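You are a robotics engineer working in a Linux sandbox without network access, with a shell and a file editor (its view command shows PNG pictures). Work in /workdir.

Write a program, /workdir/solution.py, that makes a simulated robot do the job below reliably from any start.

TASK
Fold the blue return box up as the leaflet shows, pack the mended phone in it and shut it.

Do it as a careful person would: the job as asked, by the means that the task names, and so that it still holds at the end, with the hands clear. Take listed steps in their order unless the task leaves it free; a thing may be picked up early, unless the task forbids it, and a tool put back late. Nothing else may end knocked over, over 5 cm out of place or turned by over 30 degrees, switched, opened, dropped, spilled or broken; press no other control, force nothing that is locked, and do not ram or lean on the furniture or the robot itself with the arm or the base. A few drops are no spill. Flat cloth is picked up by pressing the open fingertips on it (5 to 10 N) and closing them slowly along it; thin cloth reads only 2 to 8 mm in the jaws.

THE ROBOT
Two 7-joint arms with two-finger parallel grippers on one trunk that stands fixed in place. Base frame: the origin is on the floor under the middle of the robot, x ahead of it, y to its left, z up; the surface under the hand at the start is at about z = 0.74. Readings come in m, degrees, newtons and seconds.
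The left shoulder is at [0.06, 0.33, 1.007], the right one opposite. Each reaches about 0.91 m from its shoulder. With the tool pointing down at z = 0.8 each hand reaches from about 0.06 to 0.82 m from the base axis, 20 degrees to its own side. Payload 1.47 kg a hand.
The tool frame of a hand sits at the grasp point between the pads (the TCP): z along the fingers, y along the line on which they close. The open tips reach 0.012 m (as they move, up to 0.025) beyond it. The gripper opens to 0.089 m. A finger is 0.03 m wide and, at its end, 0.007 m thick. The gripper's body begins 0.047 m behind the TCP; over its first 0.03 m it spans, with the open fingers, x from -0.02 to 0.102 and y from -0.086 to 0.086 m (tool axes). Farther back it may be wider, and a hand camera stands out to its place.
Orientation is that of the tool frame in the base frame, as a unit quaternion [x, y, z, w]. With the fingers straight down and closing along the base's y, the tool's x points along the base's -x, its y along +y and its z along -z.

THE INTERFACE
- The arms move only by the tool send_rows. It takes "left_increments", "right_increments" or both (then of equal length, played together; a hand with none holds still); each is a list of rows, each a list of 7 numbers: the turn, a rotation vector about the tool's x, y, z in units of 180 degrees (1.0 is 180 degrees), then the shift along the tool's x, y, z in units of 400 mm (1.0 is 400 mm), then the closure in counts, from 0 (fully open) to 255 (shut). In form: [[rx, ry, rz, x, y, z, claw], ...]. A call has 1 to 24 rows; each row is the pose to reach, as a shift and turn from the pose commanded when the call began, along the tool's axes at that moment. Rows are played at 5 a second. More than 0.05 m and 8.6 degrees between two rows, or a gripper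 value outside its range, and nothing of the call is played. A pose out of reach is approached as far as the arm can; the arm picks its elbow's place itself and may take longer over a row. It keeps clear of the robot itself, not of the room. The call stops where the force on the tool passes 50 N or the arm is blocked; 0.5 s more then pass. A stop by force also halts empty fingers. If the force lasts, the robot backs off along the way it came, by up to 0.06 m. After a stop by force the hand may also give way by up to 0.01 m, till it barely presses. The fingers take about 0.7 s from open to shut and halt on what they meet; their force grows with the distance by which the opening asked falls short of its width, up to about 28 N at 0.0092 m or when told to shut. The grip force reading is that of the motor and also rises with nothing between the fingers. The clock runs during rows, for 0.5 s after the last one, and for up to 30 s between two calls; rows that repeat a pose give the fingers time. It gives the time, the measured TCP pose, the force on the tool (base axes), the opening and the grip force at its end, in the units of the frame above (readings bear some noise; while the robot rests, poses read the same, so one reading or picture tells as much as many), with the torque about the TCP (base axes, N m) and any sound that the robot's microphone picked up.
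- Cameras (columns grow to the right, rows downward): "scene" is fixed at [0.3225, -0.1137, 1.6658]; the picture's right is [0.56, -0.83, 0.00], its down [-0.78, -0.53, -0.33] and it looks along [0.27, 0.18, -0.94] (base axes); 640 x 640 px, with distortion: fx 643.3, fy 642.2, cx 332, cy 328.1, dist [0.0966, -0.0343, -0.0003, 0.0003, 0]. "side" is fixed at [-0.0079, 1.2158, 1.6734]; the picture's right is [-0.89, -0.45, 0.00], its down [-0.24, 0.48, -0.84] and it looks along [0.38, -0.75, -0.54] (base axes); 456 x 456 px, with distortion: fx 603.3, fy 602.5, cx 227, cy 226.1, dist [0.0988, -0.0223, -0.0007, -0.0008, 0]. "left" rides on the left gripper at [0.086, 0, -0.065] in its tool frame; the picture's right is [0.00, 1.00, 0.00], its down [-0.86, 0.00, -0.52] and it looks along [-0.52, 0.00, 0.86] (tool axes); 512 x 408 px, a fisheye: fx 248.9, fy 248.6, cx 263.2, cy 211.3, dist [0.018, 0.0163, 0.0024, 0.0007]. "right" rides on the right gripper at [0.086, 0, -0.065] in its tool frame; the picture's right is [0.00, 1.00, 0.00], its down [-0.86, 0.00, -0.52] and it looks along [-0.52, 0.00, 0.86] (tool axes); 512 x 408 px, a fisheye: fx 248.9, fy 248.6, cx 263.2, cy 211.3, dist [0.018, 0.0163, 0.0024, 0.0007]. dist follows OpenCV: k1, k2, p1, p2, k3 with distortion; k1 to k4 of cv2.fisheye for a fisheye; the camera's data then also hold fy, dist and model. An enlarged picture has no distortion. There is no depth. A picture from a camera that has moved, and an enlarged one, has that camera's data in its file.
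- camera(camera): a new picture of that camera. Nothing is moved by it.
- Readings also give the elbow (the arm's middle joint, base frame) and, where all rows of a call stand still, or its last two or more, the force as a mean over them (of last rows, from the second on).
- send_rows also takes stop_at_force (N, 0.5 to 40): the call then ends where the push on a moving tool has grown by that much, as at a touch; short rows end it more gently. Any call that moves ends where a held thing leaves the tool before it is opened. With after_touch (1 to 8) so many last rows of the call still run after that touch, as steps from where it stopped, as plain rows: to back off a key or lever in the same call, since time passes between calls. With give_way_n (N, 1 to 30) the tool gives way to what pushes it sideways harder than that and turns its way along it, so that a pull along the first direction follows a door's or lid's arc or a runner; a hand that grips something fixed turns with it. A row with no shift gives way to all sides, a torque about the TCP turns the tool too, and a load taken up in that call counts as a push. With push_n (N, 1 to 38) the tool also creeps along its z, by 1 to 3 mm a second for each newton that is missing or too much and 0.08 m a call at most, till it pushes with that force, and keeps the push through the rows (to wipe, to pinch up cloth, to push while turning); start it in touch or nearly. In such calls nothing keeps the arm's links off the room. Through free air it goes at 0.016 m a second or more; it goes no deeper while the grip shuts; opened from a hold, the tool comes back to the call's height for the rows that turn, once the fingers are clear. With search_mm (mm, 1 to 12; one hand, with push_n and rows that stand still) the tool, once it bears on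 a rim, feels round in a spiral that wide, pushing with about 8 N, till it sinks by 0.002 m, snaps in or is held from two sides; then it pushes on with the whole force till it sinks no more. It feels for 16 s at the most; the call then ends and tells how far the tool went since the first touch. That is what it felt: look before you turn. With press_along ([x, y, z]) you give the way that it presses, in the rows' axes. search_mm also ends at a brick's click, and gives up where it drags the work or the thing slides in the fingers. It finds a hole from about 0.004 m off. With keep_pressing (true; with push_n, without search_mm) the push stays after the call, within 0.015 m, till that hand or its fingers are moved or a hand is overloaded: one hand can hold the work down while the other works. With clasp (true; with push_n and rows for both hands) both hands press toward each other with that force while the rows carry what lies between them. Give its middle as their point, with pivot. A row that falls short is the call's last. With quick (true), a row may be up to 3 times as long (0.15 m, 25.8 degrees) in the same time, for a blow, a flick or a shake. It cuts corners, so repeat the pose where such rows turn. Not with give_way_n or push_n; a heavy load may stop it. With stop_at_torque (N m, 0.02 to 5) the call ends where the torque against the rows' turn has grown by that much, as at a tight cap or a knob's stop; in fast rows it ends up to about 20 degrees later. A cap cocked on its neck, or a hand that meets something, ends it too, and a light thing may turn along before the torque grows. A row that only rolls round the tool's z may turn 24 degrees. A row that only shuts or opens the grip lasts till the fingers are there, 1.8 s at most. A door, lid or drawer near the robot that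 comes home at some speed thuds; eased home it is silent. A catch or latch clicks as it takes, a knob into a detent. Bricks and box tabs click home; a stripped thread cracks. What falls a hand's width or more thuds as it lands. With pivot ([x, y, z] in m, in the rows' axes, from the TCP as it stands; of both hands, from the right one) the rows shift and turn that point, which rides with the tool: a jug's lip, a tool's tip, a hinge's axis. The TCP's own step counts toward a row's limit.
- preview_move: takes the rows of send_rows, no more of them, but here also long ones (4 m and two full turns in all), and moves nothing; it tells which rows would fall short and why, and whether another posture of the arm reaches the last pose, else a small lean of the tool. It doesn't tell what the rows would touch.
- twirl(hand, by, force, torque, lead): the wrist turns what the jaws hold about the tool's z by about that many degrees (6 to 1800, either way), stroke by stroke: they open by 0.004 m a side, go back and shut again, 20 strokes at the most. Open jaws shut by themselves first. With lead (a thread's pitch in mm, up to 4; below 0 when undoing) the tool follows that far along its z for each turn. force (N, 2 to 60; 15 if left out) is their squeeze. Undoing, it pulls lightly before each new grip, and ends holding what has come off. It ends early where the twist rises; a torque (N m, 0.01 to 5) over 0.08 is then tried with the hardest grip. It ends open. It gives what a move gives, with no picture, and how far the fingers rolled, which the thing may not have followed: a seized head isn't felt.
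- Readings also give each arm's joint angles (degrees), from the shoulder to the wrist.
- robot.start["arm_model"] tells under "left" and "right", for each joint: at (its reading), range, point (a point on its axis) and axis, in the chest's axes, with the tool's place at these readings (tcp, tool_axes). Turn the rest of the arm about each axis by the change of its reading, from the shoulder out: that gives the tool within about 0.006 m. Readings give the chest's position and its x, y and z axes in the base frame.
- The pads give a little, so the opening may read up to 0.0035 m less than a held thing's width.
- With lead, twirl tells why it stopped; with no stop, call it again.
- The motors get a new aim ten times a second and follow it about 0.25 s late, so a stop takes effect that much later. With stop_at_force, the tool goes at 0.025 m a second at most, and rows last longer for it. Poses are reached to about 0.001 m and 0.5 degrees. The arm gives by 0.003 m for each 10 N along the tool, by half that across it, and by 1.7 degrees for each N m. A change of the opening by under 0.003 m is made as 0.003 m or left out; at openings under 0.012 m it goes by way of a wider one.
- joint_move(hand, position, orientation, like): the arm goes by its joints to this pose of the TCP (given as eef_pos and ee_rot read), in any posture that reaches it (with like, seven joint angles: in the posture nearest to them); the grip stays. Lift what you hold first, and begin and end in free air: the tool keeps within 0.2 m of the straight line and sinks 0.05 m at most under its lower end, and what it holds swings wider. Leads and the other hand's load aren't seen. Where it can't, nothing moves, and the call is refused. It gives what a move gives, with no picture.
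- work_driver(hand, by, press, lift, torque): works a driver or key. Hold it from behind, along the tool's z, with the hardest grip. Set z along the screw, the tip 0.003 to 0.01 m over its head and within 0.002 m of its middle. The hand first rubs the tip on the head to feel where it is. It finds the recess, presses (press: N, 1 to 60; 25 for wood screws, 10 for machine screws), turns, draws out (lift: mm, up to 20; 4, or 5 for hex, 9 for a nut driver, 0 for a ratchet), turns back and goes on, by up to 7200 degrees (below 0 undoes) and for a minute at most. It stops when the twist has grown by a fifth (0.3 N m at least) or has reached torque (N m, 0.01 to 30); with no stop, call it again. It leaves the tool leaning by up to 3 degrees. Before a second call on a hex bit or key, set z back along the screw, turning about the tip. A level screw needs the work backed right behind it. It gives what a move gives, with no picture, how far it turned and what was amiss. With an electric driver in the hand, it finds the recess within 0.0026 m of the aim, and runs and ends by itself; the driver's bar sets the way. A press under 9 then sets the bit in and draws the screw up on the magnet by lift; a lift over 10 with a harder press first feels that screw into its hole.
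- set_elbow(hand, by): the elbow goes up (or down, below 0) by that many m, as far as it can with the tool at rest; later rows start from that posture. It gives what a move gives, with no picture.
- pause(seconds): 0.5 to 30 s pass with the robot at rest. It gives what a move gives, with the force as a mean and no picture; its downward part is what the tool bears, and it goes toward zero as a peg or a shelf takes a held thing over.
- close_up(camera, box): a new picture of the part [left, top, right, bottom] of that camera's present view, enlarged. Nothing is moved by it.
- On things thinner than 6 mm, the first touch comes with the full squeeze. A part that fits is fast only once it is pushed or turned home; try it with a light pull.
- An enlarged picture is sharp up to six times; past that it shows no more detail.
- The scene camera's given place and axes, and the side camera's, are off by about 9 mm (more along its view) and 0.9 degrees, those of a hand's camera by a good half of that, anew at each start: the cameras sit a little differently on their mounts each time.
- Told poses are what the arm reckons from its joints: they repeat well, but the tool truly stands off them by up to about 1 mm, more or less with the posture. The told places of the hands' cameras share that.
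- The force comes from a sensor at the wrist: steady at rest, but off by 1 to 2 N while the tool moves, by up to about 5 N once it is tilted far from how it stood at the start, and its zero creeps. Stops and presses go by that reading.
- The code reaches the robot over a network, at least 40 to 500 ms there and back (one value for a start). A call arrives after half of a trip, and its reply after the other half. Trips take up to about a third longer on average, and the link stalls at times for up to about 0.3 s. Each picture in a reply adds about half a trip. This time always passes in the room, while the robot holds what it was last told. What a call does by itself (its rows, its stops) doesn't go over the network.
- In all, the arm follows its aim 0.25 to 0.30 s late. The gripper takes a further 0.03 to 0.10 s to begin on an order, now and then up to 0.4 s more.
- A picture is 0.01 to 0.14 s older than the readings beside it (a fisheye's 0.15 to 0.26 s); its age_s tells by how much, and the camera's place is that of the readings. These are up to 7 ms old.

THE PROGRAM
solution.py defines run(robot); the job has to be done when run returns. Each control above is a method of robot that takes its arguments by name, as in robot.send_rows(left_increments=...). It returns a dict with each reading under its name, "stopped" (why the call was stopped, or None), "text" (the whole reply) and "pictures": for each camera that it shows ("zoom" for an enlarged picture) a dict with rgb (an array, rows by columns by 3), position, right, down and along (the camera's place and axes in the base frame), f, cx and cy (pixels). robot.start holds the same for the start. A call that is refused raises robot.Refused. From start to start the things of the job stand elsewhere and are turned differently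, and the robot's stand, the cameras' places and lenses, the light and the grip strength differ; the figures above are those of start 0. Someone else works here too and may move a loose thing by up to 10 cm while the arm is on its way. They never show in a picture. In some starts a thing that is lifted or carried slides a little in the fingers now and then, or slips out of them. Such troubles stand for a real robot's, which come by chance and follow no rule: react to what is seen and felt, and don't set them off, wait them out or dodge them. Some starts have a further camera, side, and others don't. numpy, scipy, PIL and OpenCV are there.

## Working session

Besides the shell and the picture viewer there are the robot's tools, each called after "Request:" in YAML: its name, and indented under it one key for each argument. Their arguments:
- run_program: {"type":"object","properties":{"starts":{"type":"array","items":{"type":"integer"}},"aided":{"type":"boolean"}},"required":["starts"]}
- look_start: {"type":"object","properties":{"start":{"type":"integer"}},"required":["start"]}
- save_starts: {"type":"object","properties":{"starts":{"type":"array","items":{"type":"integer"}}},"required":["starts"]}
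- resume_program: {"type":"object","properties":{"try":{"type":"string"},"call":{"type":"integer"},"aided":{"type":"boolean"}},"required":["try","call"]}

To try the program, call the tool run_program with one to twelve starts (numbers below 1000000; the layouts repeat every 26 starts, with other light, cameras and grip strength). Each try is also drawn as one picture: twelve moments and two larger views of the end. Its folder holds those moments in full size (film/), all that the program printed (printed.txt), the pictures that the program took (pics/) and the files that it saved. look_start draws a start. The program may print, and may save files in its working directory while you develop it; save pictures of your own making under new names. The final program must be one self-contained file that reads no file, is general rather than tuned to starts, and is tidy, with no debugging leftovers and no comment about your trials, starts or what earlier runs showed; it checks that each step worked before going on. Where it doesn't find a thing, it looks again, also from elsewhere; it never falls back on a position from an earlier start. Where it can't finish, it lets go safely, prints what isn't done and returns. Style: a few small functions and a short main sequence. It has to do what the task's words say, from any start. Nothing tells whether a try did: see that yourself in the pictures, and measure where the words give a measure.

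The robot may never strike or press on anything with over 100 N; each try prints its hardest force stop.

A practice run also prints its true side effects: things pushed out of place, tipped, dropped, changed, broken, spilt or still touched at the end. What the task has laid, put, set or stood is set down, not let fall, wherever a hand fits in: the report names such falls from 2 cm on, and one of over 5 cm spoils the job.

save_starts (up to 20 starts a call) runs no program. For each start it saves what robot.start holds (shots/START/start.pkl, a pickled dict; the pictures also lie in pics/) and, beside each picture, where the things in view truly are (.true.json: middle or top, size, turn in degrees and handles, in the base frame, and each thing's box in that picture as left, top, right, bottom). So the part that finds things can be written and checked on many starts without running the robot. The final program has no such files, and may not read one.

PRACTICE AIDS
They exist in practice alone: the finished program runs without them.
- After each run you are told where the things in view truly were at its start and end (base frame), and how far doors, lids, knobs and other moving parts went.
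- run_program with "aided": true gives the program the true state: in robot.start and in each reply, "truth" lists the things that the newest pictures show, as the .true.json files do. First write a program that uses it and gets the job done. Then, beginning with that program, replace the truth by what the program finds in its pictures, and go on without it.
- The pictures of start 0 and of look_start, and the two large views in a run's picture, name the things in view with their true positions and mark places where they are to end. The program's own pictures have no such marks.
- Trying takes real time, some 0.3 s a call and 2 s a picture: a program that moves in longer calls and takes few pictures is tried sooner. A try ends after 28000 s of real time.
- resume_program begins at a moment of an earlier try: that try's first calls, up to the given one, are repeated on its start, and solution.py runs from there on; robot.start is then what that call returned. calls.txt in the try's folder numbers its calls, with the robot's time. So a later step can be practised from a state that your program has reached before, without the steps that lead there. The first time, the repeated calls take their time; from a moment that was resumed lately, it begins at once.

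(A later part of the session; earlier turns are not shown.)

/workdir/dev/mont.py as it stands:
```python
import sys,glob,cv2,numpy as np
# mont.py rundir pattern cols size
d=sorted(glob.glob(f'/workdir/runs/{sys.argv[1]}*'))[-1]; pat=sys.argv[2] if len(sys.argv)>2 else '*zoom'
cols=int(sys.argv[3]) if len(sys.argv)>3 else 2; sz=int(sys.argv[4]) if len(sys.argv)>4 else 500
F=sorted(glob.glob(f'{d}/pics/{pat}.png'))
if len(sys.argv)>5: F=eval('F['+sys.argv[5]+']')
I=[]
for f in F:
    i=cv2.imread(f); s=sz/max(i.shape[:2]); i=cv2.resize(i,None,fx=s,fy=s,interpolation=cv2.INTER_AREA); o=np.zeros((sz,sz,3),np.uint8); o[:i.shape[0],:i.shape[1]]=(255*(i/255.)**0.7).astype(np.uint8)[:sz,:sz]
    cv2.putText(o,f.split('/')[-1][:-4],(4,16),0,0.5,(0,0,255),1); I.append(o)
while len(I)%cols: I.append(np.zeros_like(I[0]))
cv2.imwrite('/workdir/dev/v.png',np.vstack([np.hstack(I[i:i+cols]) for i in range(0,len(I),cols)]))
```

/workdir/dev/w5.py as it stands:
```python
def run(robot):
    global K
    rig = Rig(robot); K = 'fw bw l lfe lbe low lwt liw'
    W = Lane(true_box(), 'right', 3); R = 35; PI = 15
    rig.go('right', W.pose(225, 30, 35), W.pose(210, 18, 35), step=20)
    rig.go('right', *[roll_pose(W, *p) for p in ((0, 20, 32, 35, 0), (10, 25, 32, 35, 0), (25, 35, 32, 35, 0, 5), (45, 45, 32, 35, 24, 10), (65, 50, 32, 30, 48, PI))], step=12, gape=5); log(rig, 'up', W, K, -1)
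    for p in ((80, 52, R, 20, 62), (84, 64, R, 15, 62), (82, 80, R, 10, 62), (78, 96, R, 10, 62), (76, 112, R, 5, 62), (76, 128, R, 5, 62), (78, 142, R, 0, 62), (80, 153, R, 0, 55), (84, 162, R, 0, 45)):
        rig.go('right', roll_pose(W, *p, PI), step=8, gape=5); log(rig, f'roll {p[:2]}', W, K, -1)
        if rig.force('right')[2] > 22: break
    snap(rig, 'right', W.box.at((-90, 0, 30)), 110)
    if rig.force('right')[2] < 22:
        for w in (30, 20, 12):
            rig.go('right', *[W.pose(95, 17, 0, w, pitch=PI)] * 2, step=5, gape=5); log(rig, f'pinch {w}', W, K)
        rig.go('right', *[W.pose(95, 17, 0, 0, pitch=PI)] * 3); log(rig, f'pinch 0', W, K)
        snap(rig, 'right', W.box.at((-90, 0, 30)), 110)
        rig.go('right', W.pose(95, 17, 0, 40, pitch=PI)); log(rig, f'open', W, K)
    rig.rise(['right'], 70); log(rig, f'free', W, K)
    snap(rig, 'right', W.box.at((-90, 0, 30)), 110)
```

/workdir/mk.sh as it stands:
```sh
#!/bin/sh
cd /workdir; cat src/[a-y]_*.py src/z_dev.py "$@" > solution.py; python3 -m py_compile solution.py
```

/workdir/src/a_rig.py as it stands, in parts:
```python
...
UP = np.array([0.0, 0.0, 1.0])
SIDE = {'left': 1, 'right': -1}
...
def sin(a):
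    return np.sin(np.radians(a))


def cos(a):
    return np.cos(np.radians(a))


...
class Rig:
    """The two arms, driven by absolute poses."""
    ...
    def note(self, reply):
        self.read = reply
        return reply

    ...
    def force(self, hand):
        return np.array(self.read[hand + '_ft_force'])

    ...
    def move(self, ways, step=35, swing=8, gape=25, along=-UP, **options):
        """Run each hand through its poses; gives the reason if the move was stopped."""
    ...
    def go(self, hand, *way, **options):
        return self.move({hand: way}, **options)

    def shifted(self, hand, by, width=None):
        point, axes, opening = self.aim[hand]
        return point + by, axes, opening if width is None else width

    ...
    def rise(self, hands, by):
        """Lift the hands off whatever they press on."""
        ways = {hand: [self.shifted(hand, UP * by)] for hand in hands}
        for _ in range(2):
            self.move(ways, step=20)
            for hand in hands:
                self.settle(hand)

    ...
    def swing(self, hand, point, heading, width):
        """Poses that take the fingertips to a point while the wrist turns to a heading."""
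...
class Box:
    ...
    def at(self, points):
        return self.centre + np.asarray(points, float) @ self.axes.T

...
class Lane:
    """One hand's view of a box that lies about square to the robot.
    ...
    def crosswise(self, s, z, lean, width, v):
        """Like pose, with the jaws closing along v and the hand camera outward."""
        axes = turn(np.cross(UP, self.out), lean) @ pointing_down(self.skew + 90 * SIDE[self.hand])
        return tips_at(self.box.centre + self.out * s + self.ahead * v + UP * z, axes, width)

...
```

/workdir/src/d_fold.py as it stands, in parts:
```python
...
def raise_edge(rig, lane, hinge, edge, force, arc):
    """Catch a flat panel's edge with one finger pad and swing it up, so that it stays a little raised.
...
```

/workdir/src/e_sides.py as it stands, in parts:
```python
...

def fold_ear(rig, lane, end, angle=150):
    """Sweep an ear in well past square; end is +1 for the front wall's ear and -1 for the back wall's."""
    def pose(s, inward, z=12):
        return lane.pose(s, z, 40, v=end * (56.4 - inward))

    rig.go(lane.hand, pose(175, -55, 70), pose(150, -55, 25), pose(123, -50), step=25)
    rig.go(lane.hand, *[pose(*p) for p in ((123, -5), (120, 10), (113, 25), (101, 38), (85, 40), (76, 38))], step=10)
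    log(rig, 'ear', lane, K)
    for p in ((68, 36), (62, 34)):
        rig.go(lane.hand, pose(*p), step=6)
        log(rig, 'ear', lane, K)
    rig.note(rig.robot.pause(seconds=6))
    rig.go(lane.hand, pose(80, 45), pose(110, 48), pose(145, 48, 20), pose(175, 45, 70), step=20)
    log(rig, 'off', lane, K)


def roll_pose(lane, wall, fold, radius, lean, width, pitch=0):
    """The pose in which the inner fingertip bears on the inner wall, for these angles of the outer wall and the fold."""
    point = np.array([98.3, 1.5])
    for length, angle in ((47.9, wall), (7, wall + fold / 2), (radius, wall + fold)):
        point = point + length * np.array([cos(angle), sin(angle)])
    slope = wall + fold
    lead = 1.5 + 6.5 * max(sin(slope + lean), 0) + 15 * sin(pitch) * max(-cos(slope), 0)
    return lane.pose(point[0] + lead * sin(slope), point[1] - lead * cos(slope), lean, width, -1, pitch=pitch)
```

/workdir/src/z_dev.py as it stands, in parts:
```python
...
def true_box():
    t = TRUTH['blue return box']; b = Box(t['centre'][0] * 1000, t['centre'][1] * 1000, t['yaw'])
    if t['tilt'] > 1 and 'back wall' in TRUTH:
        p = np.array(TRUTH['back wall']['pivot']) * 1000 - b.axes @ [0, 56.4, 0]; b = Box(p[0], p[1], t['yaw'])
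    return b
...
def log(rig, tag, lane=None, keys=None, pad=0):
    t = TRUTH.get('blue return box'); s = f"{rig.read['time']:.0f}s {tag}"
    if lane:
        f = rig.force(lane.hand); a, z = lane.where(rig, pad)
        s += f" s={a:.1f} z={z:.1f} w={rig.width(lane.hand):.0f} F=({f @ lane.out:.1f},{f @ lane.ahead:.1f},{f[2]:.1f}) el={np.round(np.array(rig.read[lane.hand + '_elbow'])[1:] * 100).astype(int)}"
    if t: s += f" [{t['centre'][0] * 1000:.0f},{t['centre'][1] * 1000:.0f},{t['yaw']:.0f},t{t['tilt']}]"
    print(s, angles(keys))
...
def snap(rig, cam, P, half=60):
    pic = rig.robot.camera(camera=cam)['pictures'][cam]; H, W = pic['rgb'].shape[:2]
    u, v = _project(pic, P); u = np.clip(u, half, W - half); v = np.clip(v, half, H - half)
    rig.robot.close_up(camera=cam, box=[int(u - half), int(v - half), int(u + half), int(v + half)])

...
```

Request:
resume_program:
  try: "041_start6"
  call: 144
  aided: true

```text
start 6: the program ran to its end; ended at 368 s after 24 calls; force stops 0; side effects: return box back is still touched; return box right back ear is still touched; picture: runs/042_start6/film.png
truly, at the start (base frame, m): blue return box middle [0.458, 0.104, 0.741], turned -96.0 degrees; mended phone middle [0.56, -0.242, 0.748], turned 41.0 degrees; blue return box inside top [0.462, 0.104, 0.743], turned -96.0 degrees; blue return box left inner wall middle [0.475, 0.28, 0.741], turned to 0.0 degrees (shut 90.0, open 0.0); blue return box left wall top middle [0.473, 0.253, 0.741], turned to 0.0 degrees (shut 90.0, open 0.0); blue return box left outer wall middle [0.47, 0.226, 0.741], turned to 0.0 degrees (shut 90.0, open 0.0); blue return box left back ear middle [0.548, 0.215, 0.741], turned to 0.0 degrees (shut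 90.0, open 0.0); blue return box right inner wall middle [0.44, -0.072, 0.741], turned to 0.0 degrees (shut 90.0, open 0.0); blue return box left front ear middle [0.391, 0.231, 0.741], turned to -0.0 degrees (shut 90.0, open 0.0); blue return box left lid wing middle [0.629, 0.192, 0.741], turned to 0.0 degrees (shut 90.0, open 0.0); blue return box right wall top middle [0.443, -0.045, 0.741], turned to 0.0 degrees (shut 90.0, open 0.0); blue return box right outer wall middle [0.445, -0.018, 0.741], turned to 0.0 degrees (shut 90.0, open 0.0); blue return box back wall middle [0.538, 0.096, 0.741], turned to -0.0 degrees (shut 90.0, open 0.0); blue return box right front ear middle [0.367, -0.007, 0.741], turned to -0.0 degrees (shut 90.0, open 0.0); blue return box right back ear middle [0.525, -0.022, 0.741], turned to 0.0 degrees (shut 90.0, open 0.0); blue return box front wall middle [0.378, 0.112, 0.741], turned to 0.0 degrees (shut 90.0, open 0.0)
truly, at the end (base frame, m): blue return box middle [0.485, 0.047, 0.742], turned 90.0 degrees; mended phone middle [0.56, -0.242, 0.748], turned 41.0 degrees; blue return box inside top [0.481, 0.047, 0.743], turned 90.0 degrees; blue return box right back ear middle [0.428, 0.166, 0.764], turned to 0.8 degrees (shut 90.0, open 0.0); blue return box left lid wing middle [0.436, -0.04, 0.849], turned to 87.7 degrees (shut 90.0, open 0.0); blue return box left inner wall middle [0.485, -0.084, 0.798], turned to 1.5 degrees (shut 90.0, open 0.0); blue return box right outer wall middle [0.485, 0.17, 0.742], turned to 0.5 degrees (shut 90.0, open 0.0); blue return box right lid wing middle [0.436, 0.134, 0.848], turned to 89.0 degrees (shut 90.0, open 0.0); blue return box right wall top middle [0.484, 0.197, 0.742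], turned to -0.0 degrees (shut 90.0, open 0.0); blue return box left front ear middle [0.518, -0.05, 0.765], turned to 84.2 degrees (shut 90.0, open 0.0); blue return box left wall top middle [0.485, -0.091, 0.772], turned to 69.4 degrees (shut 90.0, open 0.0); blue return box left back ear middle [0.453, -0.048, 0.765], turned to 89.1 degrees (shut 90.0, open 0.0); blue return box left outer wall middle [0.485, -0.072, 0.755], turned to 33.0 degrees (shut 90.0, open 0.0); blue return box right inner wall middle [0.484, 0.224, 0.742], turned to -0.0 degrees (shut 90.0, open 0.0); blue return box back wall middle [0.428, 0.047, 0.766], turned to 89.8 degrees (shut 90.0, open 0.0); blue return box lid middle [0.419, 0.047, 0.844], turned to -9.3 degrees (shut 90.0, open 0.0)
truly, parts that move: blue return box left inner wall turns from 90 (shut) to 0 (open) degrees: 0 at the start, 0 to 12.7 on the way, 1.5 at the end; blue return box left wall top turns from 90 (shut) to 0 (open) degrees: 0 at the start, 0 to 118.5 on the way, 69.4 at the end; blue return box left outer wall turns from 90 (shut) to 0 (open) degrees: 0 at the start, 0 to 67.4 on the way, 33 at the end; blue return box left back ear turns from 90 (shut) to 0 (open) degrees: 0 at the start, 0 to 151 on the way, 89.1 at the end; blue return box right inner wall turns from 90 (shut) to 0 (open) degrees: 0 at the start, 0 to 0 on the way, -0 at the end; blue return box left front ear turns from 90 (shut) to 0 (open) degrees: -0 at the start, -26.1 to 153.8 on the way, 84.2 at the end; blue return box left lid wing turns from 90 (shut) to 0 (open) degrees: 0 at the start, 0 to 114.5 on the way, 87.7 at the end; blue return box right wall top turns from 90 (shut) to 0 (open) degrees: 0 at the start, 0 to 0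 on the way, -0 at the end
348s up s=111.7 z=83.8 w=48 F=(1.0,-0.9,0.8) el=[-33 126] [485,48,90,t0] fw=85 bw=90 l=-9 lfe=83 lbe=89 low=57 lwt=52 liw=8
349s roll (80, 52) s=87.5 z=86.7 w=62 F=(1.8,0.3,2.1) el=[-31 126] [485,48,90,t0] fw=85 bw=90 l=-9 lfe=85 lbe=89 low=67 lwt=52 liw=8
350s roll (84, 64) s=74.2 z=80.9 w=63 F=(2.5,-0.1,1.8) el=[-30 126] [486,48,90,t0] fw=85 bw=90 l=-9 lfe=85 lbe=89 low=66 lwt=56 liw=9
351s roll (82, 80) s=69.2 z=72.9 w=64 F=(2.2,-1.1,3.2) el=[-29 125] [487,49,91,t0] fw=85 bw=90 l=-9 lfe=85 lbe=89 low=64 lwt=60 liw=10
352s roll (78, 96) s=68.9 z=64.6 w=64 F=(1.4,-1.0,3.7) el=[-29 125] [487,49,91,t0] fw=85 bw=90 l=-9 lfe=85 lbe=89 low=58 lwt=70 liw=10
353s roll (76, 112) s=69.4 z=54.6 w=64 F=(2.0,-1.7,3.3) el=[-28 124] [487,49,91,t0] fw=85 bw=90 l=-9 lfe=85 lbe=89 low=52 lwt=79 liw=10
355s roll (76, 128) s=72.1 z=45.3 w=64 F=(4.4,-0.8,5.4) el=[-28 124] [487,49,91,t0] fw=85 bw=90 l=-9 lfe=85 lbe=89 low=43 lwt=98 liw=10
356s roll (78, 142) s=73.4 z=36.1 w=65 F=(5.1,-3.0,7.6) el=[-27 123] [487,50,91,t0] fw=85 bw=90 l=-9 lfe=85 lbe=89 low=40 lwt=106 liw=10
357s roll (80, 153) s=76.7 z=30.6 w=64 F=(9.7,-3.3,11.0) el=[-27 123] [488,51,92,t0] fw=85 bw=90 l=-9 lfe=80 lbe=89 low=33 lwt=109 liw=10
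358s roll (84, 162) s=77.9 z=25.5 w=64 F=(11.9,-1.8,9.5) el=[-27 123] [488,53,92,t0] fw=85 bw=90 l=-9 lfe=80 lbe=89 low=26 lwt=114 liw=9
360s pinch 30 s=106.9 z=25.1 w=63 F=(17.1,-0.4,11.2) el=[-26 122] [489,56,93,t0] fw=85 bw=90 l=-9 lfe=82 lbe=89 low=24 lwt=118 liw=7
361s pinch 20 s=106.5 z=25.3 w=63 F=(15.7,0.4,9.7) el=[-26 122] [489,56,93,t0] fw=85 bw=90 l=-9 lfe=83 lbe=89 low=24 lwt=118 liw=7
363s pinch 12 s=106.4 z=25.4 w=63 F=(15.4,0.4,9.7) el=[-26 122] [489,56,93,t0] fw=85 bw=90 l=-9 lfe=83 lbe=89 low=24 lwt=118 liw=7
364s pinch 0 s=106.5 z=25.1 w=63 F=(16.2,-0.2,10.8) el=[-26 122] [489,56,93,t0] fw=85 bw=90 l=-9 lfe=83 lbe=89 low=24 lwt=118 liw=6
365s open s=106.5 z=25.0 w=63 F=(16.1,0.1,10.5) el=[-26 122] [489,56,93,t0] fw=85 bw=90 l=-9 lfe=83 lbe=89 low=24 lwt=118 liw=6
  STOP stopped in row 4 (right hand): the held thing left the tool; the commanded pose is now the measured 
368s free s=95.2 z=86.7 w=40 F=(-0.5,-0.2,0.3) el=[-27 124] [485,47,90,t0] fw=85 bw=90 l=-9 lfe=84 lbe=89 low=33 lwt=70 liw=2
```

```bash
cd /workdir && python3 - <<'EOF'
s=open('dev/w5.py').read()
s=s.replace("((0, 20, 32, 35, 0), (10, 25, 32, 35, 0), (25, 35, 32, 35, 0, 5), (45, 45, 32, 35, 24, 10), (65, 50, 32, 30, 48, PI))","((0, 22, 28, 35, 0), (10, 32, 28, 35, 0), (25, 45, 28, 35, 0, 5), (45, 55, 28, 35, 24, 10), (65, 62, 28, 30, 48, PI))")
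s=s.replace("((80, 52, R, 20, 62), (84, 64, R, 15, 62), (82, 80, R, 10, 62)","((80, 66, 29, 20, 62), (84, 74, 30, 15, 62), (82, 86, 31, 10, 62)").replace("R = 35","R = 32").replace("(78, 96, R","(79, 99, R")
open('dev/w5.py','w').write(s)
EOF
./mk.sh dev/w5.py
```

```text
(no output)
```

Request:
resume_program:
  try: "041_start6"
  call: 144
  aided: true

```text
start 6: the program ran to its end; ended at 405 s after 24 calls; force stops 0; side effects: return box back is still touched; return box right back ear is still touched; picture: runs/043_start6/film.png
truly, at the start (base frame, m): blue return box middle [0.458, 0.104, 0.741], turned -96.0 degrees; mended phone middle [0.56, -0.242, 0.748], turned 41.0 degrees; blue return box inside top [0.462, 0.104, 0.743], turned -96.0 degrees; blue return box left inner wall middle [0.475, 0.28, 0.741], turned to 0.0 degrees (shut 90.0, open 0.0); blue return box left wall top middle [0.473, 0.253, 0.741], turned to 0.0 degrees (shut 90.0, open 0.0); blue return box left outer wall middle [0.47, 0.226, 0.741], turned to 0.0 degrees (shut 90.0, open 0.0); blue return box left back ear middle [0.548, 0.215, 0.741], turned to 0.0 degrees (shut 90.0, open 0.0); blue return box right inner wall middle [0.44, -0.072, 0.741], turned to 0.0 degrees (shut 90.0, open 0.0); blue return box left front ear middle [0.391, 0.231, 0.741], turned to -0.0 degrees (shut 90.0, open 0.0); blue return box left lid wing middle [0.629, 0.192, 0.741], turned to 0.0 degrees (shut 90.0, open 0.0); blue return box right wall top middle [0.443, -0.045, 0.741], turned to 0.0 degrees (shut 90.0, open 0.0); blue return box right outer wall middle [0.445, -0.018, 0.741], turned to 0.0 degrees (shut 90.0, open 0.0); blue return box back wall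 middle [0.538, 0.096, 0.741], turned to -0.0 degrees (shut 90.0, open 0.0); blue return box right front ear middle [0.367, -0.007, 0.741], turned to -0.0 degrees (shut 90.0, open 0.0); blue return box right back ear middle [0.525, -0.022, 0.741], turned to 0.0 degrees (shut 90.0, open 0.0); blue return box front wall middle [0.378, 0.112, 0.741], turned to 0.0 degrees (shut 90.0, open 0.0)
truly, at the end (base frame, m): blue return box middle [0.485, 0.048, 0.742], turned 90.0 degrees; mended phone middle [0.56, -0.242, 0.748], turned 41.0 degrees; blue return box inside top [0.481, 0.048, 0.743], turned 90.0 degrees; blue return box right back ear middle [0.429, 0.167, 0.765], turned to 0.2 degrees (shut 90.0, open 0.0); blue return box left lid wing middle [0.436, -0.04, 0.849], turned to 86.4 degrees (shut 90.0, open 0.0); blue return box left inner wall middle [0.486, -0.023, 0.796], turned to 2.2 degrees (shut 90.0, open 0.0); blue return box left wall top middle [0.486, -0.049, 0.791], turned to 77.6 degrees (shut 90.0, open 0.0); blue return box right outer wall middle [0.485, 0.17, 0.742], turned to 0.5 degrees (shut 90.0, open 0.0); blue return box right lid wing middle [0.435, 0.135, 0.849], turned to 89.0 degrees (shut 90.0, open 0.0); blue return box right wall top middle [0.485, 0.198, 0.742], turned to -0.0 degrees (shut 90.0, open 0.0); blue return box left outer wall middle [0.486, -0.051, 0.766], turned to 87.8 degrees (shut 90.0, open 0.0); blue return box left front ear middle [0.519, -0.047, 0.766], turned to 90.6 degrees (shut 90.0, open 0.0); blue return box left back ear middle [0.454, -0.047, 0.765], turned to 89.3 degrees (shut 90.0, open 0.0); blue return box right inner wall middle [0.485, 0.225, 0.742], turned to -0.0 degrees (shut 90.0,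 open 0.0); blue return box back wall middle [0.429, 0.048, 0.766], turned to 89.4 degrees (shut 90.0, open 0.0); blue return box lid middle [0.419, 0.048, 0.844], turned to -9.8 degrees (shut 90.0, open 0.0)
truly, parts that move: blue return box left inner wall turns from 90 (shut) to 0 (open) degrees: 0 at the start, 0 to 10.5 on the way, 2.2 at the end; blue return box left wall top turns from 90 (shut) to 0 (open) degrees: 0 at the start, 0 to 102.9 on the way, 77.6 at the end; blue return box left outer wall turns from 90 (shut) to 0 (open) degrees: 0 at the start, 0 to 90.5 on the way, 87.8 at the end; blue return box left back ear turns from 90 (shut) to 0 (open) degrees: 0 at the start, 0 to 90.3 on the way, 89.3 at the end; blue return box right inner wall turns from 90 (shut) to 0 (open) degrees: 0 at the start, 0 to 0 on the way, -0 at the end; blue return box left front ear turns from 90 (shut) to 0 (open) degrees: -0 at the start, -0 to 102.4 on the way, 90.6 at the end; blue return box left lid wing turns from 90 (shut) to 0 (open) degrees: 0 at the start, 0 to 136.2 on the way, 86.4 at the end; blue return box right wall top turns from 90 (shut) to 0 (open) degrees: 0 at the start, 0 to 0 on the way, -0 at the end
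348s up s=106.8 z=77.5 w=48 F=(1.4,-0.6,1.3) el=[-33 126] [485,48,90,t0] fw=85 bw=90 l=-9 lfe=85 lbe=89 low=64 lwt=51 liw=7
349s roll (80, 66) s=84.0 z=77.8 w=63 F=(2.0,-0.1,3.1) el=[-31 126] [486,49,91,t0] fw=85 bw=90 l=-9 lfe=86 lbe=89 low=68 lwt=53 liw=8
350s roll (84, 74) s=74.3 z=73.4 w=64 F=(2.4,-0.4,3.2) el=[-30 125] [486,49,91,t0] fw=85 bw=90 l=-9 lfe=86 lbe=89 low=69 lwt=56 liw=9
351s roll (82, 86) s=71.3 z=68.5 w=64 F=(1.9,-0.5,3.8) el=[-29 125] [486,49,91,t0] fw=85 bw=90 l=-10 lfe=86 lbe=89 low=68 lwt=60 liw=10
352s roll (79, 99) s=70.3 z=62.7 w=64 F=(1.4,-1.0,4.4) el=[-29 125] [486,49,91,t0] fw=85 bw=90 l=-11 lfe=86 lbe=89 low=64 lwt=69 liw=10
353s roll (76, 112) s=72.5 z=55.7 w=64 F=(1.5,-1.5,4.2) el=[-28 124] [486,49,91,t0] fw=85 bw=89 l=-10 lfe=86 lbe=89 low=58 lwt=80 liw=10
354s roll (76, 128) s=72.2 z=45.5 w=64 F=(1.5,-0.7,4.3) el=[-28 124] [486,49,91,t0] fw=85 bw=89 l=-10 lfe=86 lbe=89 low=51 lwt=93 liw=10
355s roll (78, 142) s=71.6 z=37.8 w=65 F=(-0.6,-1.9,5.7) el=[-27 123] [486,49,91,t0] fw=83 bw=90 l=-10 lfe=90 lbe=89 low=50 lwt=102 liw=10
357s roll (80, 153) s=77.0 z=31.1 w=57 F=(2.7,-2.5,7.6) el=[-27 123] [486,48,91,t0] fw=84 bw=90 l=-10 lfe=90 lbe=89 low=51 lwt=103 liw=9
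  STOP stopped in row 3 (right hand): the held thing left the tool; the commanded pose is now the measured 
358s roll (84, 162) s=85.6 z=27.1 w=40 F=(2.2,-2.7,5.8) el=[-27 123] [486,49,91,t0] fw=84 bw=90 l=-10 lfe=97 lbe=89 low=64 lwt=101 liw=6
361s pinch 30 s=93.5 z=19.5 w=34 F=(1.4,-0.5,8.1) el=[-26 122] [487,49,91,t0] fw=87 bw=90 l=-10 lfe=91 lbe=89 low=84 lwt=98 liw=2
377s pinch 20 s=94.6 z=18.7 w=34 F=(1.4,-1.3,5.9) el=[-26 122] [487,49,91,t0] fw=87 bw=90 l=-10 lfe=91 lbe=89 low=84 lwt=97 liw=2
388s pinch 12 s=94.6 z=18.7 w=34 F=(1.5,-1.3,5.7) el=[-26 122] [487,49,91,t0] fw=87 bw=90 l=-10 lfe=91 lbe=89 low=84 lwt=97 liw=2
394s pinch 0 s=94.7 z=18.7 w=34 F=(1.5,-1.2,5.8) el=[-26 122] [487,49,91,t0] fw=87 bw=90 l=-10 lfe=91 lbe=89 low=84 lwt=97 liw=2
402s open s=94.6 z=18.6 w=44 F=(1.4,-0.8,4.4) el=[-26 122] [487,49,91,t0] fw=87 bw=90 l=-10 lfe=91 lbe=90 low=90 lwt=93 liw=2
405s free s=94.7 z=86.9 w=40 F=(-0.4,-0.5,-0.5) el=[-27 125] [485,48,90,t0] fw=87 bw=89 l=-10 lfe=91 lbe=89 low=88 lwt=78 liw=2
```

```bash
cd /workdir && cat >> src/e_sides.py <<'EOF'


def lay_lid_back(rig, lane, angle=72):
    """Push the lid backward about its own hinge, so that its wings are clear of the side walls."""
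    def pose(a, radius=80):
        pitch = np.interp(a, [0, 60], [25, 10])
        v = -56.4 - radius * sin(a) + 1.5 * cos(a) + 15 * cos(pitch)
        return lane.pose(0, 49.8 + radius * cos(a) + 1.5 * sin(a) - 15 * sin(pitch), 15, v=v, pitch=pitch)

    rig.go(lane.hand, lane.pose(150, 150, 15, v=20, pitch=10), lane.pose(20, 140, 15, v=20, pitch=25), pose(-15))
    for part in ((0, 10, 20, 30), (40, 50), (60, angle)):
        rig.go(lane.hand, *map(pose, part), step=12)
        log(rig, 'lid back', lane, K)
    rig.note(rig.robot.pause(seconds=8))
    rig.go(lane.hand, pose(50), pose(30), lane.pose(0, 140, 15, v=-20, pitch=10), lane.pose(180, 140, 20), step=25)
    log(rig, 'lid free', lane, K)
EOF
cat > dev/w5.py <<'EOF'
def run(robot):
    global K
    rig = Rig(robot); K = 'fw bw l tf llw lfe lbe low lwt liw'
    lay_lid_back(rig, Lane(true_box(), 'right'))
    W = Lane(true_box(), 'right'); R = 33
    rig.go('right', W.pose(225, 100, 35), W.pose(225, 30, 35), W.pose(210, 18, 35), step=25)
    rig.go('right', *[roll_pose(W, *p) for p in ((0, 22, 30, 35, 0), (10, 32, 30, 35, 0), (25, 45, 30, 35, 0), (45, 55, 30, 35, 0), (65, 62, 30, 30, 0), (80, 66, 31, 20, 0), (84, 74, 32, 15, 0), (82, 86, 32, 10, 0))], step=12, gape=5); log(rig, 'up', W, K, -1)
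    for p in ((80, 97, R, 10, 52), (78, 112, R, 5, 52), (78, 128, R, 5, 52), (79, 142, R, 0, 52), (81, 153, R, 0, 50), (84, 162, R, 0, 45)):
        rig.go('right', roll_pose(W, *p), step=8, gape=5); log(rig, f'roll {p[:2]}', W, K, -1)
        if rig.force('right')[2] > 22: break
    snap(rig, 'right', W.box.at((-90, 0, 30)), 110)
    if rig.force('right')[2] < 22:
        for w in (30, 20, 12):
            rig.go('right', *[W.pose(95, 17, 0, w)] * 2, step=5, gape=5); log(rig, f'pinch {w}', W, K)
        rig.go('right', *[W.pose(95, 17, 0, 0)] * 3); log(rig, f'pinch 0', W, K)
        snap(rig, 'right', W.box.at((-90, 0, 30)), 110)
        rig.go('right', W.pose(95, 17, 0, 40)); log(rig, f'open', W, K)
    rig.rise(['right'], 70); log(rig, f'free', W, K)
    snap(rig, 'right', W.box.at((-90, 0, 30)), 110)
EOF
./mk.sh dev/w5.py
```

```text
(no output)
```

Request:
resume_program:
  try: "041_start6"
  call: 144
  aided: true

```text
start 6: the program ran to its end; ended at 390 s after 27 calls; force stops 0; side effects: return box back is still touched; return box right back ear is still touched; picture: runs/044_start6/film.png
truly, at the start (base frame, m): blue return box middle [0.458, 0.104, 0.741], turned -96.0 degrees; mended phone middle [0.56, -0.242, 0.748], turned 41.0 degrees; blue return box inside top [0.462, 0.104, 0.743], turned -96.0 degrees; blue return box left inner wall middle [0.475, 0.28, 0.741], turned to 0.0 degrees (shut 90.0, open 0.0); blue return box left wall top middle [0.473, 0.253, 0.741], turned to 0.0 degrees (shut 90.0, open 0.0); blue return box left outer wall middle [0.47, 0.226, 0.741], turned to 0.0 degrees (shut 90.0, open 0.0); blue return box left back ear middle [0.548, 0.215, 0.741], turned to 0.0 degrees (shut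 90.0, open 0.0); blue return box right inner wall middle [0.44, -0.072, 0.741], turned to 0.0 degrees (shut 90.0, open 0.0); blue return box left front ear middle [0.391, 0.231, 0.741], turned to -0.0 degrees (shut 90.0, open 0.0); blue return box left lid wing middle [0.629, 0.192, 0.741], turned to 0.0 degrees (shut 90.0, open 0.0); blue return box right wall top middle [0.443, -0.045, 0.741], turned to 0.0 degrees (shut 90.0, open 0.0); blue return box right outer wall middle [0.445, -0.018, 0.741], turned to 0.0 degrees (shut 90.0, open 0.0); blue return box back wall middle [0.538, 0.096, 0.741], turned to -0.0 degrees (shut 90.0, open 0.0); blue return box right front ear middle [0.367, -0.007, 0.741], turned to -0.0 degrees (shut 90.0, open 0.0); blue return box right back ear middle [0.525, -0.022, 0.741], turned to 0.0 degrees (shut 90.0, open 0.0); blue return box front wall middle [0.378, 0.112, 0.741], turned to 0.0 degrees (shut 90.0, open 0.0)
truly, at the end (base frame, m): blue return box middle [0.485, 0.047, 0.741], turned 90.0 degrees; mended phone middle [0.56, -0.242, 0.748], turned 41.0 degrees; blue return box inside top [0.481, 0.047, 0.743], turned 90.0 degrees; blue return box right back ear middle [0.428, 0.167, 0.764], turned to 0.0 degrees (shut 90.0, open 0.0); blue return box left wall top middle [0.484, -0.048, 0.79], turned to 78.4 degrees (shut 90.0, open 0.0); blue return box right outer wall middle [0.485, 0.17, 0.742], turned to 0.6 degrees (shut 90.0, open 0.0); blue return box right lid wing middle [0.404, 0.135, 0.843], turned to 89.0 degrees (shut 90.0, open 0.0); blue return box right wall top middle [0.485, 0.197, 0.742], turned to -0.0 degrees (shut 90.0, open 0.0); blue return box left lid wing middle [0.403, -0.04, 0.843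], turned to 87.6 degrees (shut 90.0, open 0.0); blue return box left inner wall middle [0.484, -0.044, 0.767], turned to 100.6 degrees (shut 90.0, open 0.0); blue return box left outer wall middle [0.484, -0.051, 0.766], turned to 89.5 degrees (shut 90.0, open 0.0); blue return box left front ear middle [0.518, -0.048, 0.766], turned to 89.5 degrees (shut 90.0, open 0.0); blue return box left back ear middle [0.452, -0.048, 0.764], turned to 89.5 degrees (shut 90.0, open 0.0); blue return box right inner wall middle [0.485, 0.224, 0.742], turned to -0.0 degrees (shut 90.0, open 0.0); blue return box back wall middle [0.428, 0.047, 0.766], turned to 89.9 degrees (shut 90.0, open 0.0); blue return box lid middle [0.392, 0.047, 0.831], turned to -41.3 degrees (shut 90.0, open 0.0)
truly, parts that move: blue return box left inner wall turns from 90 (shut) to 0 (open) degrees: 0 at the start, 0 to 109.8 on the way, 100.6 at the end; blue return box left wall top turns from 90 (shut) to 0 (open) degrees: 0 at the start, 0 to 98.2 on the way, 78.4 at the end; blue return box left outer wall turns from 90 (shut) to 0 (open) degrees: 0 at the start, 0 to 90 on the way, 89.5 at the end; blue return box left back ear turns from 90 (shut) to 0 (open) degrees: 0 at the start, 0 to 89.6 on the way, 89.5 at the end; blue return box right inner wall turns from 90 (shut) to 0 (open) degrees: 0 at the start, 0 to 0 on the way, -0 at the end; blue return box left front ear turns from 90 (shut) to 0 (open) degrees: -0 at the start, -0 to 90.5 on the way, 89.5 at the end; blue return box left lid wing turns from 90 (shut) to 0 (open) degrees: 0 at the start, 0 to 87.7 on the way, 87.6 at the end; blue return box right wall top turns from 90 (shut) to 0 (open) degrees: 0 at the start, 0 to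 0 on the way, -0 at the end
347s lid back s=0.1 z=116.2 w=0 F=(-1.1,1.8,1.5) el=[-29 127] [482,46,89,t0] fw=85 bw=89 l=-26 tf=47 llw=88 lfe=74 lbe=89 low=6 lwt=27 liw=-0
349s lid back s=-0.1 z=99.5 w=0 F=(-0.6,1.7,1.8) el=[-29 128] [482,46,89,t0] fw=85 bw=89 l=-47 tf=47 llw=88 lfe=74 lbe=89 low=6 lwt=27 liw=-0
350s lid back s=0.2 z=73.8 w=0 F=(-0.4,1.6,2.3) el=[-28 128] [483,46,89,t0] fw=85 bw=89 l=-70 tf=47 llw=88 lfe=74 lbe=89 low=6 lwt=27 liw=-0
362s lid free s=180.1 z=140.4 w=0 F=(-0.1,-0.8,0.4) el=[-31 130] [484,47,90,t0] fw=85 bw=90 l=-41 tf=47 llw=88 lfe=74 lbe=89 low=6 lwt=27 liw=-0
369s up s=69.9 z=63.6 w=0 F=(-0.4,-0.9,2.2) el=[-28 127] [485,47,90,t0] fw=83 bw=90 l=-41 tf=47 llw=88 lfe=90 lbe=90 low=90 lwt=60 liw=10
372s roll (80, 97) s=68.8 z=58.1 w=52 F=(-0.6,-0.8,2.3) el=[-28 127] [485,47,90,t0] fw=83 bw=90 l=-41 tf=47 llw=88 lfe=90 lbe=89 low=86 lwt=74 liw=9
373s roll (78, 112) s=70.7 z=49.9 w=52 F=(-0.6,-0.3,3.1) el=[-28 127] [485,47,90,t0] fw=83 bw=90 l=-41 tf=47 llw=88 lfe=89 lbe=89 low=84 lwt=89 liw=10
374s roll (78, 128) s=71.2 z=41.9 w=52 F=(-1.5,-1.7,4.4) el=[-27 126] [485,47,90,t0] fw=84 bw=90 l=-41 tf=47 llw=88 lfe=89 lbe=89 low=85 lwt=83 liw=33
375s roll (79, 142) s=74.6 z=32.5 w=52 F=(-2.5,-0.5,3.0) el=[-26 126] [485,47,90,t0] fw=85 bw=90 l=-41 tf=47 llw=88 lfe=89 lbe=89 low=87 lwt=89 liw=45
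376s roll (81, 153) s=77.7 z=26.9 w=50 F=(-2.5,-0.9,2.2) el=[-26 126] [485,46,90,t0] fw=86 bw=90 l=-41 tf=47 llw=88 lfe=89 lbe=89 low=88 lwt=97 liw=49
378s roll (84, 162) s=81.6 z=22.1 w=45 F=(-2.7,-0.4,2.0) el=[-26 126] [484,46,90,t0] fw=86 bw=90 l=-41 tf=47 llw=88 lfe=90 lbe=89 low=89 lwt=98 liw=59
380s pinch 30 s=94.5 z=16.9 w=30 F=(-1.9,-1.5,1.7) el=[-26 125] [484,46,90,t0] fw=86 bw=90 l=-41 tf=47 llw=88 lfe=89 lbe=89 low=89 lwt=98 liw=59
382s pinch 20 s=92.6 z=16.3 w=22 F=(-4.7,-1.2,-0.1) el=[-26 125] [484,45,89,t0] fw=86 bw=90 l=-41 tf=47 llw=88 lfe=89 lbe=89 low=89 lwt=97 liw=62
384s pinch 12 s=94.5 z=17.5 w=14 F=(-0.9,0.9,2.4) el=[-26 125] [484,46,90,t0] fw=86 bw=90 l=-41 tf=47 llw=88 lfe=89 lbe=90 low=89 lwt=74 liw=98
385s pinch 0 s=95.9 z=17.4 w=9 F=(1.4,0.0,3.3) el=[-26 125] [484,47,90,t0] fw=86 bw=90 l=-41 tf=47 llw=88 lfe=90 lbe=90 low=90 lwt=70 liw=110
388s open s=94.9 z=16.5 w=40 F=(-0.4,-0.3,0.0) el=[-26 125] [484,47,90,t0] fw=86 bw=90 l=-41 tf=47 llw=88 lfe=90 lbe=90 low=90 lwt=78 liw=101
390s free s=94.9 z=86.7 w=40 F=(-0.5,-0.4,-0.4) el=[-27 127] [484,47,90,t0] fw=86 bw=90 l=-41 tf=47 llw=88 lfe=90 lbe=90 low=90 lwt=78 liw=101
```

```bash
cd /workdir && python3 dev/mont.py 044 '*zoom' 3 520; grep -n "" runs/044_start6/calls.txt | tail -3
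```

```text
169:169 389.9 s send_rows
170:170 390.0 s camera
171:171 390.1 s close_up
```

View /workdir/dev/v.png

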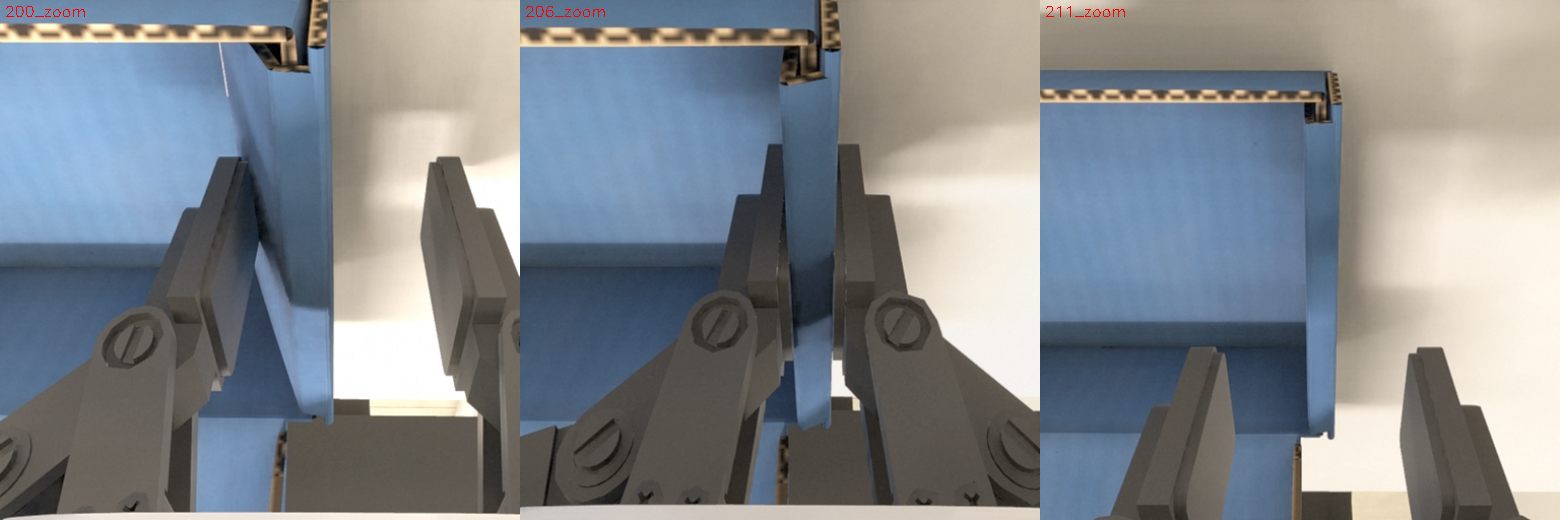

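```bash
cd /workdir && tail -12 runs/044_start6/calls.txt | tr '\n' ';'; python3 - <<'EOF'
s=open('src/e_sides.py').read()
a=s.index("def fold_ear"); b=s.index("def roll_pose")
s=s[:a]+'''def fold_ear(rig, lane, end):
    """Sweep an ear in well past square; end is +1 for the front wall's ear and -1 for the back wall's."""
    def pose(s, inward, z=12):
        return lane.pose(s, z, 40, v=end * (56.4 - inward))

    rig.go(lane.hand, pose(175, -50, 70), pose(150, -50, 25), pose(123, -45), step=25)
    rig.go(lane.hand, *[pose(*p) for p in ((123, -5), (120, 10), (113, 25), (101, 36), (85, 38), (76, 37), (70, 36))], step=10)
    log(rig, 'ear', lane, K)
    rig.note(rig.robot.pause(seconds=5))
    rig.go(lane.hand, pose(80, 37, 25), pose(100, 37, 55), pose(125, 37, 75), step=15)
    log(rig, 'off', lane, K)


'''+s[b:]
s+='''

def roll_wall(rig, lane):
    """Stand the outer wall up, roll the inner wall over the ears and pinch it home."""
    hand = lane.hand
    rig.go(hand, lane.pose(225, 100, 35), lane.pose(225, 30, 35), lane.pose(210, 18, 35), step=25)
    rig.go(hand, *[roll_pose(lane, *p, 0) for p in ((0, 22, 30, 35), (10, 32, 30, 35), (25, 45, 30, 35), (45, 55, 30, 35), (62, 62, 30, 30),
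                                                    (75, 68, 31, 20), (79, 77, 32, 15), (78, 88, 32, 10))], step=12)
    log(rig, 'up', lane, K, -1)
    rig.go(hand, roll_pose(lane, 78, 98, 33, 10, 52), gape=5)
    rig.go(hand, *[roll_pose(lane, *p) for p in ((78, 112, 33, 5, 52), (78, 128, 33, 5, 52), (79, 142, 33, 0, 52), (81, 153, 33, 0, 50), (84, 162, 33, 0, 45))], step=8, gape=5)
    log(rig, 'rolled', lane, K, -1)
    rig.go(hand, lane.pose(95, 17, 0, 30), *[lane.pose(95, 17, 0, 0)] * 4, step=5, gape=5)
    log(rig, 'pinched', lane, K); print(rig.read['text'][-300:])
'''
open('src/e_sides.py','w').write(s)
EOF
cat > dev/w6.py <<'EOF'
def run(robot):
    global K
    rig = Rig(robot); K = 'fw bw l low lwt liw'
    print({k: v for k, v in robot.start.items() if k not in ('pictures', 'truth', 'arm_model', 'text') and 'left' not in k and 'right' not in k})
    rig.aim['right'] = (*rig.pose('right'), 0); rig.aim['left'] = (*rig.pose('left'), 0)
    box = true_box(); L, R = Lane(box, 'left'), Lane(box, 'right')
    rig.go('right', *[rig.shifted('right', -3 * UP)] * 3); log(rig, 'down', R, K)
    rig.go('left', L.crosswise(88, 16, 32, 30, -56.4)); rig.go('left', L.crosswise(135, 90, 32, 30, -56.4), L.crosswise(190, 130, 0, 0, -40))
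    rig.go('left', *rig.swing('left', L.pose(190, 130)[0], L.skew, 0))
    K = 'fw bw l rfe rbe row rwt riw'
    L = Lane(true_box(), 'left')
    fold_ear(rig, L, 1); fold_ear(rig, L, -1)
    raise_edge(rig, L, 98.3, 201.5, 5, ((0, 14, 25, 35, 50, 60), (0, 2.5, 6, 12, 18, 20), (6, 12, 25, 35, 35, 32)))
    roll_wall(rig, L)
    K = 'fw bw l low lwt liw row rwt riw'
    rig.go('left', *[rig.shifted('left', -5 * UP)] * 3); log(rig, 'down', L, K)
    rig.move({h: [rig.shifted(h, 0, 35)] for h in SIDE}); rig.rise(SIDE, 70); log(rig, 'free', L, K)
    rig.move({h.hand: [h.pose(95, 60)] for h in (L, R)})
    rig.move({h.hand: [h.pose(95, 44)] * 4 for h in (L, R)}, step=4); log(rig, 'pressed', L, K)
    rig.rise(SIDE, 70); log(rig, 'free', L, K)
EOF
./mk.sh dev/w6.py
```

```text
160 378.1 s close_up;161 379.9 s send_rows;162 381.6 s send_rows;163 383.9 s send_rows;164 385.3 s send_rows;165 385.4 s camera;166 385.6 s close_up;167 387.6 s send_rows;168 389.0 s send_rows;169 389.9 s send_rows;170 390.0 s camera;171 390.1 s close_up;
```

Request:
resume_program:
  try: "044_start6"
  call: 164
  aided: true

```text
start 6: the program ran to its end; ended at 469 s after 34 calls; force stops 0; side effects: none; picture: runs/045_start6/film.png
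truly, at the start (base frame, m): blue return box middle [0.458, 0.104, 0.741], turned -96.0 degrees; mended phone middle [0.56, -0.242, 0.748], turned 41.0 degrees; blue return box inside top [0.462, 0.104, 0.743], turned -96.0 degrees; blue return box left inner wall middle [0.475, 0.28, 0.741], turned to 0.0 degrees (shut 90.0, open 0.0); blue return box left wall top middle [0.473, 0.253, 0.741], turned to 0.0 degrees (shut 90.0, open 0.0); blue return box left outer wall middle [0.47, 0.226, 0.741], turned to 0.0 degrees (shut 90.0, open 0.0); blue return box left back ear middle [0.548, 0.215, 0.741], turned to 0.0 degrees (shut 90.0, open 0.0); blue return box right inner wall middle [0.44, -0.072, 0.741], turned to 0.0 degrees (shut 90.0, open 0.0); blue return box left front ear middle [0.391, 0.231, 0.741], turned to -0.0 degrees (shut 90.0, open 0.0); blue return box left lid wing middle [0.629, 0.192, 0.741], turned to 0.0 degrees (shut 90.0, open 0.0); blue return box right wall top middle [0.443, -0.045, 0.741], turned to 0.0 degrees (shut 90.0, open 0.0); blue return box right outer wall middle [0.445, -0.018, 0.741], turned to 0.0 degrees (shut 90.0, open 0.0); blue return box back wall middle [0.538, 0.096, 0.741], turned to -0.0 degrees (shut 90.0, open 0.0); blue return box right front ear middle [0.367, -0.007, 0.741], turned to -0.0 degrees (shut 90.0, open 0.0); blue return box right back ear middle [0.525, -0.022, 0.741], turned to 0.0 degrees (shut 90.0, open 0.0); blue return box front wall middle [0.378, 0.112, 0.741], turned to 0.0 degrees (shut 90.0, open 0.0)
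truly, at the end (base frame, m): blue return box middle [0.484, 0.048, 0.741], turned 90.0 degrees; mended phone middle [0.56, -0.242, 0.748], turned 41.0 degrees; blue return box inside top [0.48, 0.048, 0.743], turned 90.0 degrees; blue return box right wall top middle [0.484, 0.144, 0.79], turned to 80.9 degrees (shut 90.0, open 0.0); blue return box right lid wing middle [0.402, 0.136, 0.844], turned to 89.0 degrees (shut 90.0, open 0.0); blue return box left wall top middle [0.484, -0.047, 0.79], turned to 81.5 degrees (shut 90.0, open 0.0); blue return box left lid wing middle [0.402, -0.039, 0.843], turned to 87.6 degrees (shut 90.0, open 0.0); blue return box right inner wall middle [0.484, 0.14, 0.767], turned to 98.2 degrees (shut 90.0, open 0.0); blue return box left inner wall middle [0.484, -0.043, 0.767], turned to 97.6 degrees (shut 90.0, open 0.0); blue return box right outer wall middle [0.484, 0.147, 0.766], turned to 89.5 degrees (shut 90.0, open 0.0); blue return box left outer wall middle [0.484, -0.05, 0.766], turned to 89.5 degrees (shut 90.0, open 0.0); blue return box right back ear middle [0.452, 0.144, 0.765], turned to 89.5 degrees (shut 90.0, open 0.0); blue return box left front ear middle [0.516, -0.047, 0.765], turned to 89.5 degrees (shut 90.0, open 0.0); blue return box right front ear middle [0.516, 0.143, 0.765], turned to 89.5 degrees (shut 90.0, open 0.0); blue return box left back ear middle [0.451, -0.047, 0.765], turned to 89.5 degrees (shut 90.0, open 0.0); blue return box lid middle [0.39, 0.049, 0.831], turned to -40.4 degrees (shut 90.0, open 0.0)
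truly, parts that move: blue return box left inner wall turns from 90 (shut) to 0 (open) degrees: 0 at the start, 0 to 109.8 on the way, 97.6 at the end; blue return box left wall top turns from 90 (shut) to 0 (open) degrees: 0 at the start, 0 to 98.2 on the way, 81.5 at the end; blue return box left outer wall turns from 90 (shut) to 0 (open) degrees: 0 at the start, 0 to 90.5 on the way, 89.5 at the end; blue return box left back ear turns from 90 (shut) to 0 (open) degrees: 0 at the start, 0 to 90.5 on the way, 89.5 at the end; blue return box right inner wall turns from 90 (shut) to 0 (open) degrees: 0 at the start, 0 to 108.9 on the way, 98.2 at the end; blue return box left front ear turns from 90 (shut) to 0 (open) degrees: -0 at the start, -0 to 90.5 on the way, 89.5 at the end; blue return box left lid wing turns from 90 (shut) to 0 (open) degrees: 0 at the start, 0 to 87.7 on the way, 87.6 at the end; blue return box right wall top turns from 90 (shut) to 0 (open) degrees: 0 at the start, 0 to 88.3 on the way, 80.9 at the end
 s=69.3 z=11.4 w=0 F=(1.5,0.2,-0.1) el=[ 34 125] [483,48,90,t0] fw=86 bw=83 l=-41 rfe=147 rbe=-0 row=0 rwt=-0 riw=-0
408s off s=124.2 z=74.6 w=0 F=(0.2,0.5,0.3) el=[ 34 128] [484,48,90,t0] fw=86 bw=83 l=-41 rfe=85 rbe=-0 row=0 rwt=-0 riw=-0
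414s ear s=69.3 z=11.5 w=0 F=(1.3,0.7,0.2) el=[ 33 127] [485,48,90,t0] fw=86 bw=83 l=-41 rfe=85 rbe=145 row=0 rwt=-0 riw=-0
422s off s=124.6 z=74.5 w=0 F=(0.3,0.2,0.6) el=[ 34 129] [484,49,90,t0] fw=86 bw=83 l=-41 rfe=85 rbe=84 row=0 rwt=-0 riw=-0
427s table -1.0 s=209.8 z=0.7 w=46 F=(0.4,-1.3,5.0) el=[ 33 128] [484,49,90,t0] fw=86 bw=83 l=-41 rfe=85 rbe=84 row=0 rwt=-0 riw=-0
428s table 0.0 s=209.4 z=0.8 w=45 F=(-0.4,-0.9,3.2) el=[ 33 128] [484,49,90,t0] fw=86 bw=83 l=-41 rfe=85 rbe=84 row=0 rwt=-0 riw=-0
430s edge 199.0 s=199.7 z=0.8 w=46 F=(1.8,0.1,2.6) el=[ 32 128] [484,49,90,t0] fw=86 bw=83 l=-41 rfe=85 rbe=84 row=0 rwt=-0 riw=-0
432s edge 196.4 s=199.1 z=1.0 w=46 F=(4.5,0.0,2.7) el=[ 32 128] [484,49,90,t0] fw=86 bw=83 l=-41 rfe=85 rbe=84 row=0 rwt=-0 riw=-0
433s edge 195.6 s=198.8 z=1.0 w=46 F=(5.5,-0.1,3.0) el=[ 32 128] [484,48,90,t0] fw=86 bw=83 l=-41 rfe=85 rbe=84 row=0 rwt=-0 riw=-0
438s lifted s=136.9 z=72.7 w=46 F=(2.3,0.5,0.3) el=[ 33 129] [484,47,90,t0] fw=86 bw=83 l=-41 rfe=85 rbe=84 row=25 rwt=58 riw=14
446s up s=73.3 z=64.3 w=0 F=(-0.1,0.3,2.6) el=[ 31 129] [484,48,90,t0] fw=86 bw=83 l=-41 rfe=89 rbe=89 row=87 rwt=59 riw=11
451s rolled s=79.7 z=22.4 w=46 F=(-1.9,0.2,3.0) el=[ 30 127] [484,48,90,t0] fw=86 bw=83 l=-41 rfe=89 rbe=90 row=88 rwt=88 riw=70
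457s pinched s=95.9 z=16.8 w=9 F=(2.2,0.0,3.1) el=[ 30 127] [484,49,90,t0] fw=86 bw=83 l=-41 rfe=90 rbe=90 row=90 rwt=71 riw=109
_finger_force: 20.9
right_joint angles: [21.7, 24.1, 12.3, 119.2, -8.1, 37.5, 39.4]
right_elbow: [0.21, -0.2581, 1.2541]
left joints allow a turn about the tool's z of: [240.0, -190.0]
chest position: [-0.0002, 0.0, 1.007]
chest axes: [[1.0, 0.0, 0.0002], [0.0, 1.0, -0.0001], [-0.0002, 0.0001, 1.0]]
458s down s=95.8 z=16.8 w=9 F=(4.6,-5.1,13.9) el=[ 30 127] [484,49,90,t0] fw=86 bw=83 l=-41 low=90 lwt=73 liw=107 row=90 rwt=71 riw=109
463s free s=95.7 z=81.9 w=36 F=(0.0,0.0,0.0) el=[ 31 129] [483,48,90,t0] fw=86 bw=83 l=-41 low=90 lwt=74 liw=105 row=90 rwt=72 riw=107
466s pressed s=93.5 z=51.3 w=0 F=(1.0,-2.9,13.4) el=[ 30 128] [484,48,90,t0] fw=89 bw=83 l=-41 low=90 lwt=82 liw=98 row=90 rwt=81 riw=98
469s free s=94.9 z=113.8 w=0 F=(0.3,0.3,0.2) el=[ 31 129] [484,48,90,t0] fw=89 bw=83 l=-40 low=90 lwt=82 liw=98 row=90 rwt=81 riw=98
```

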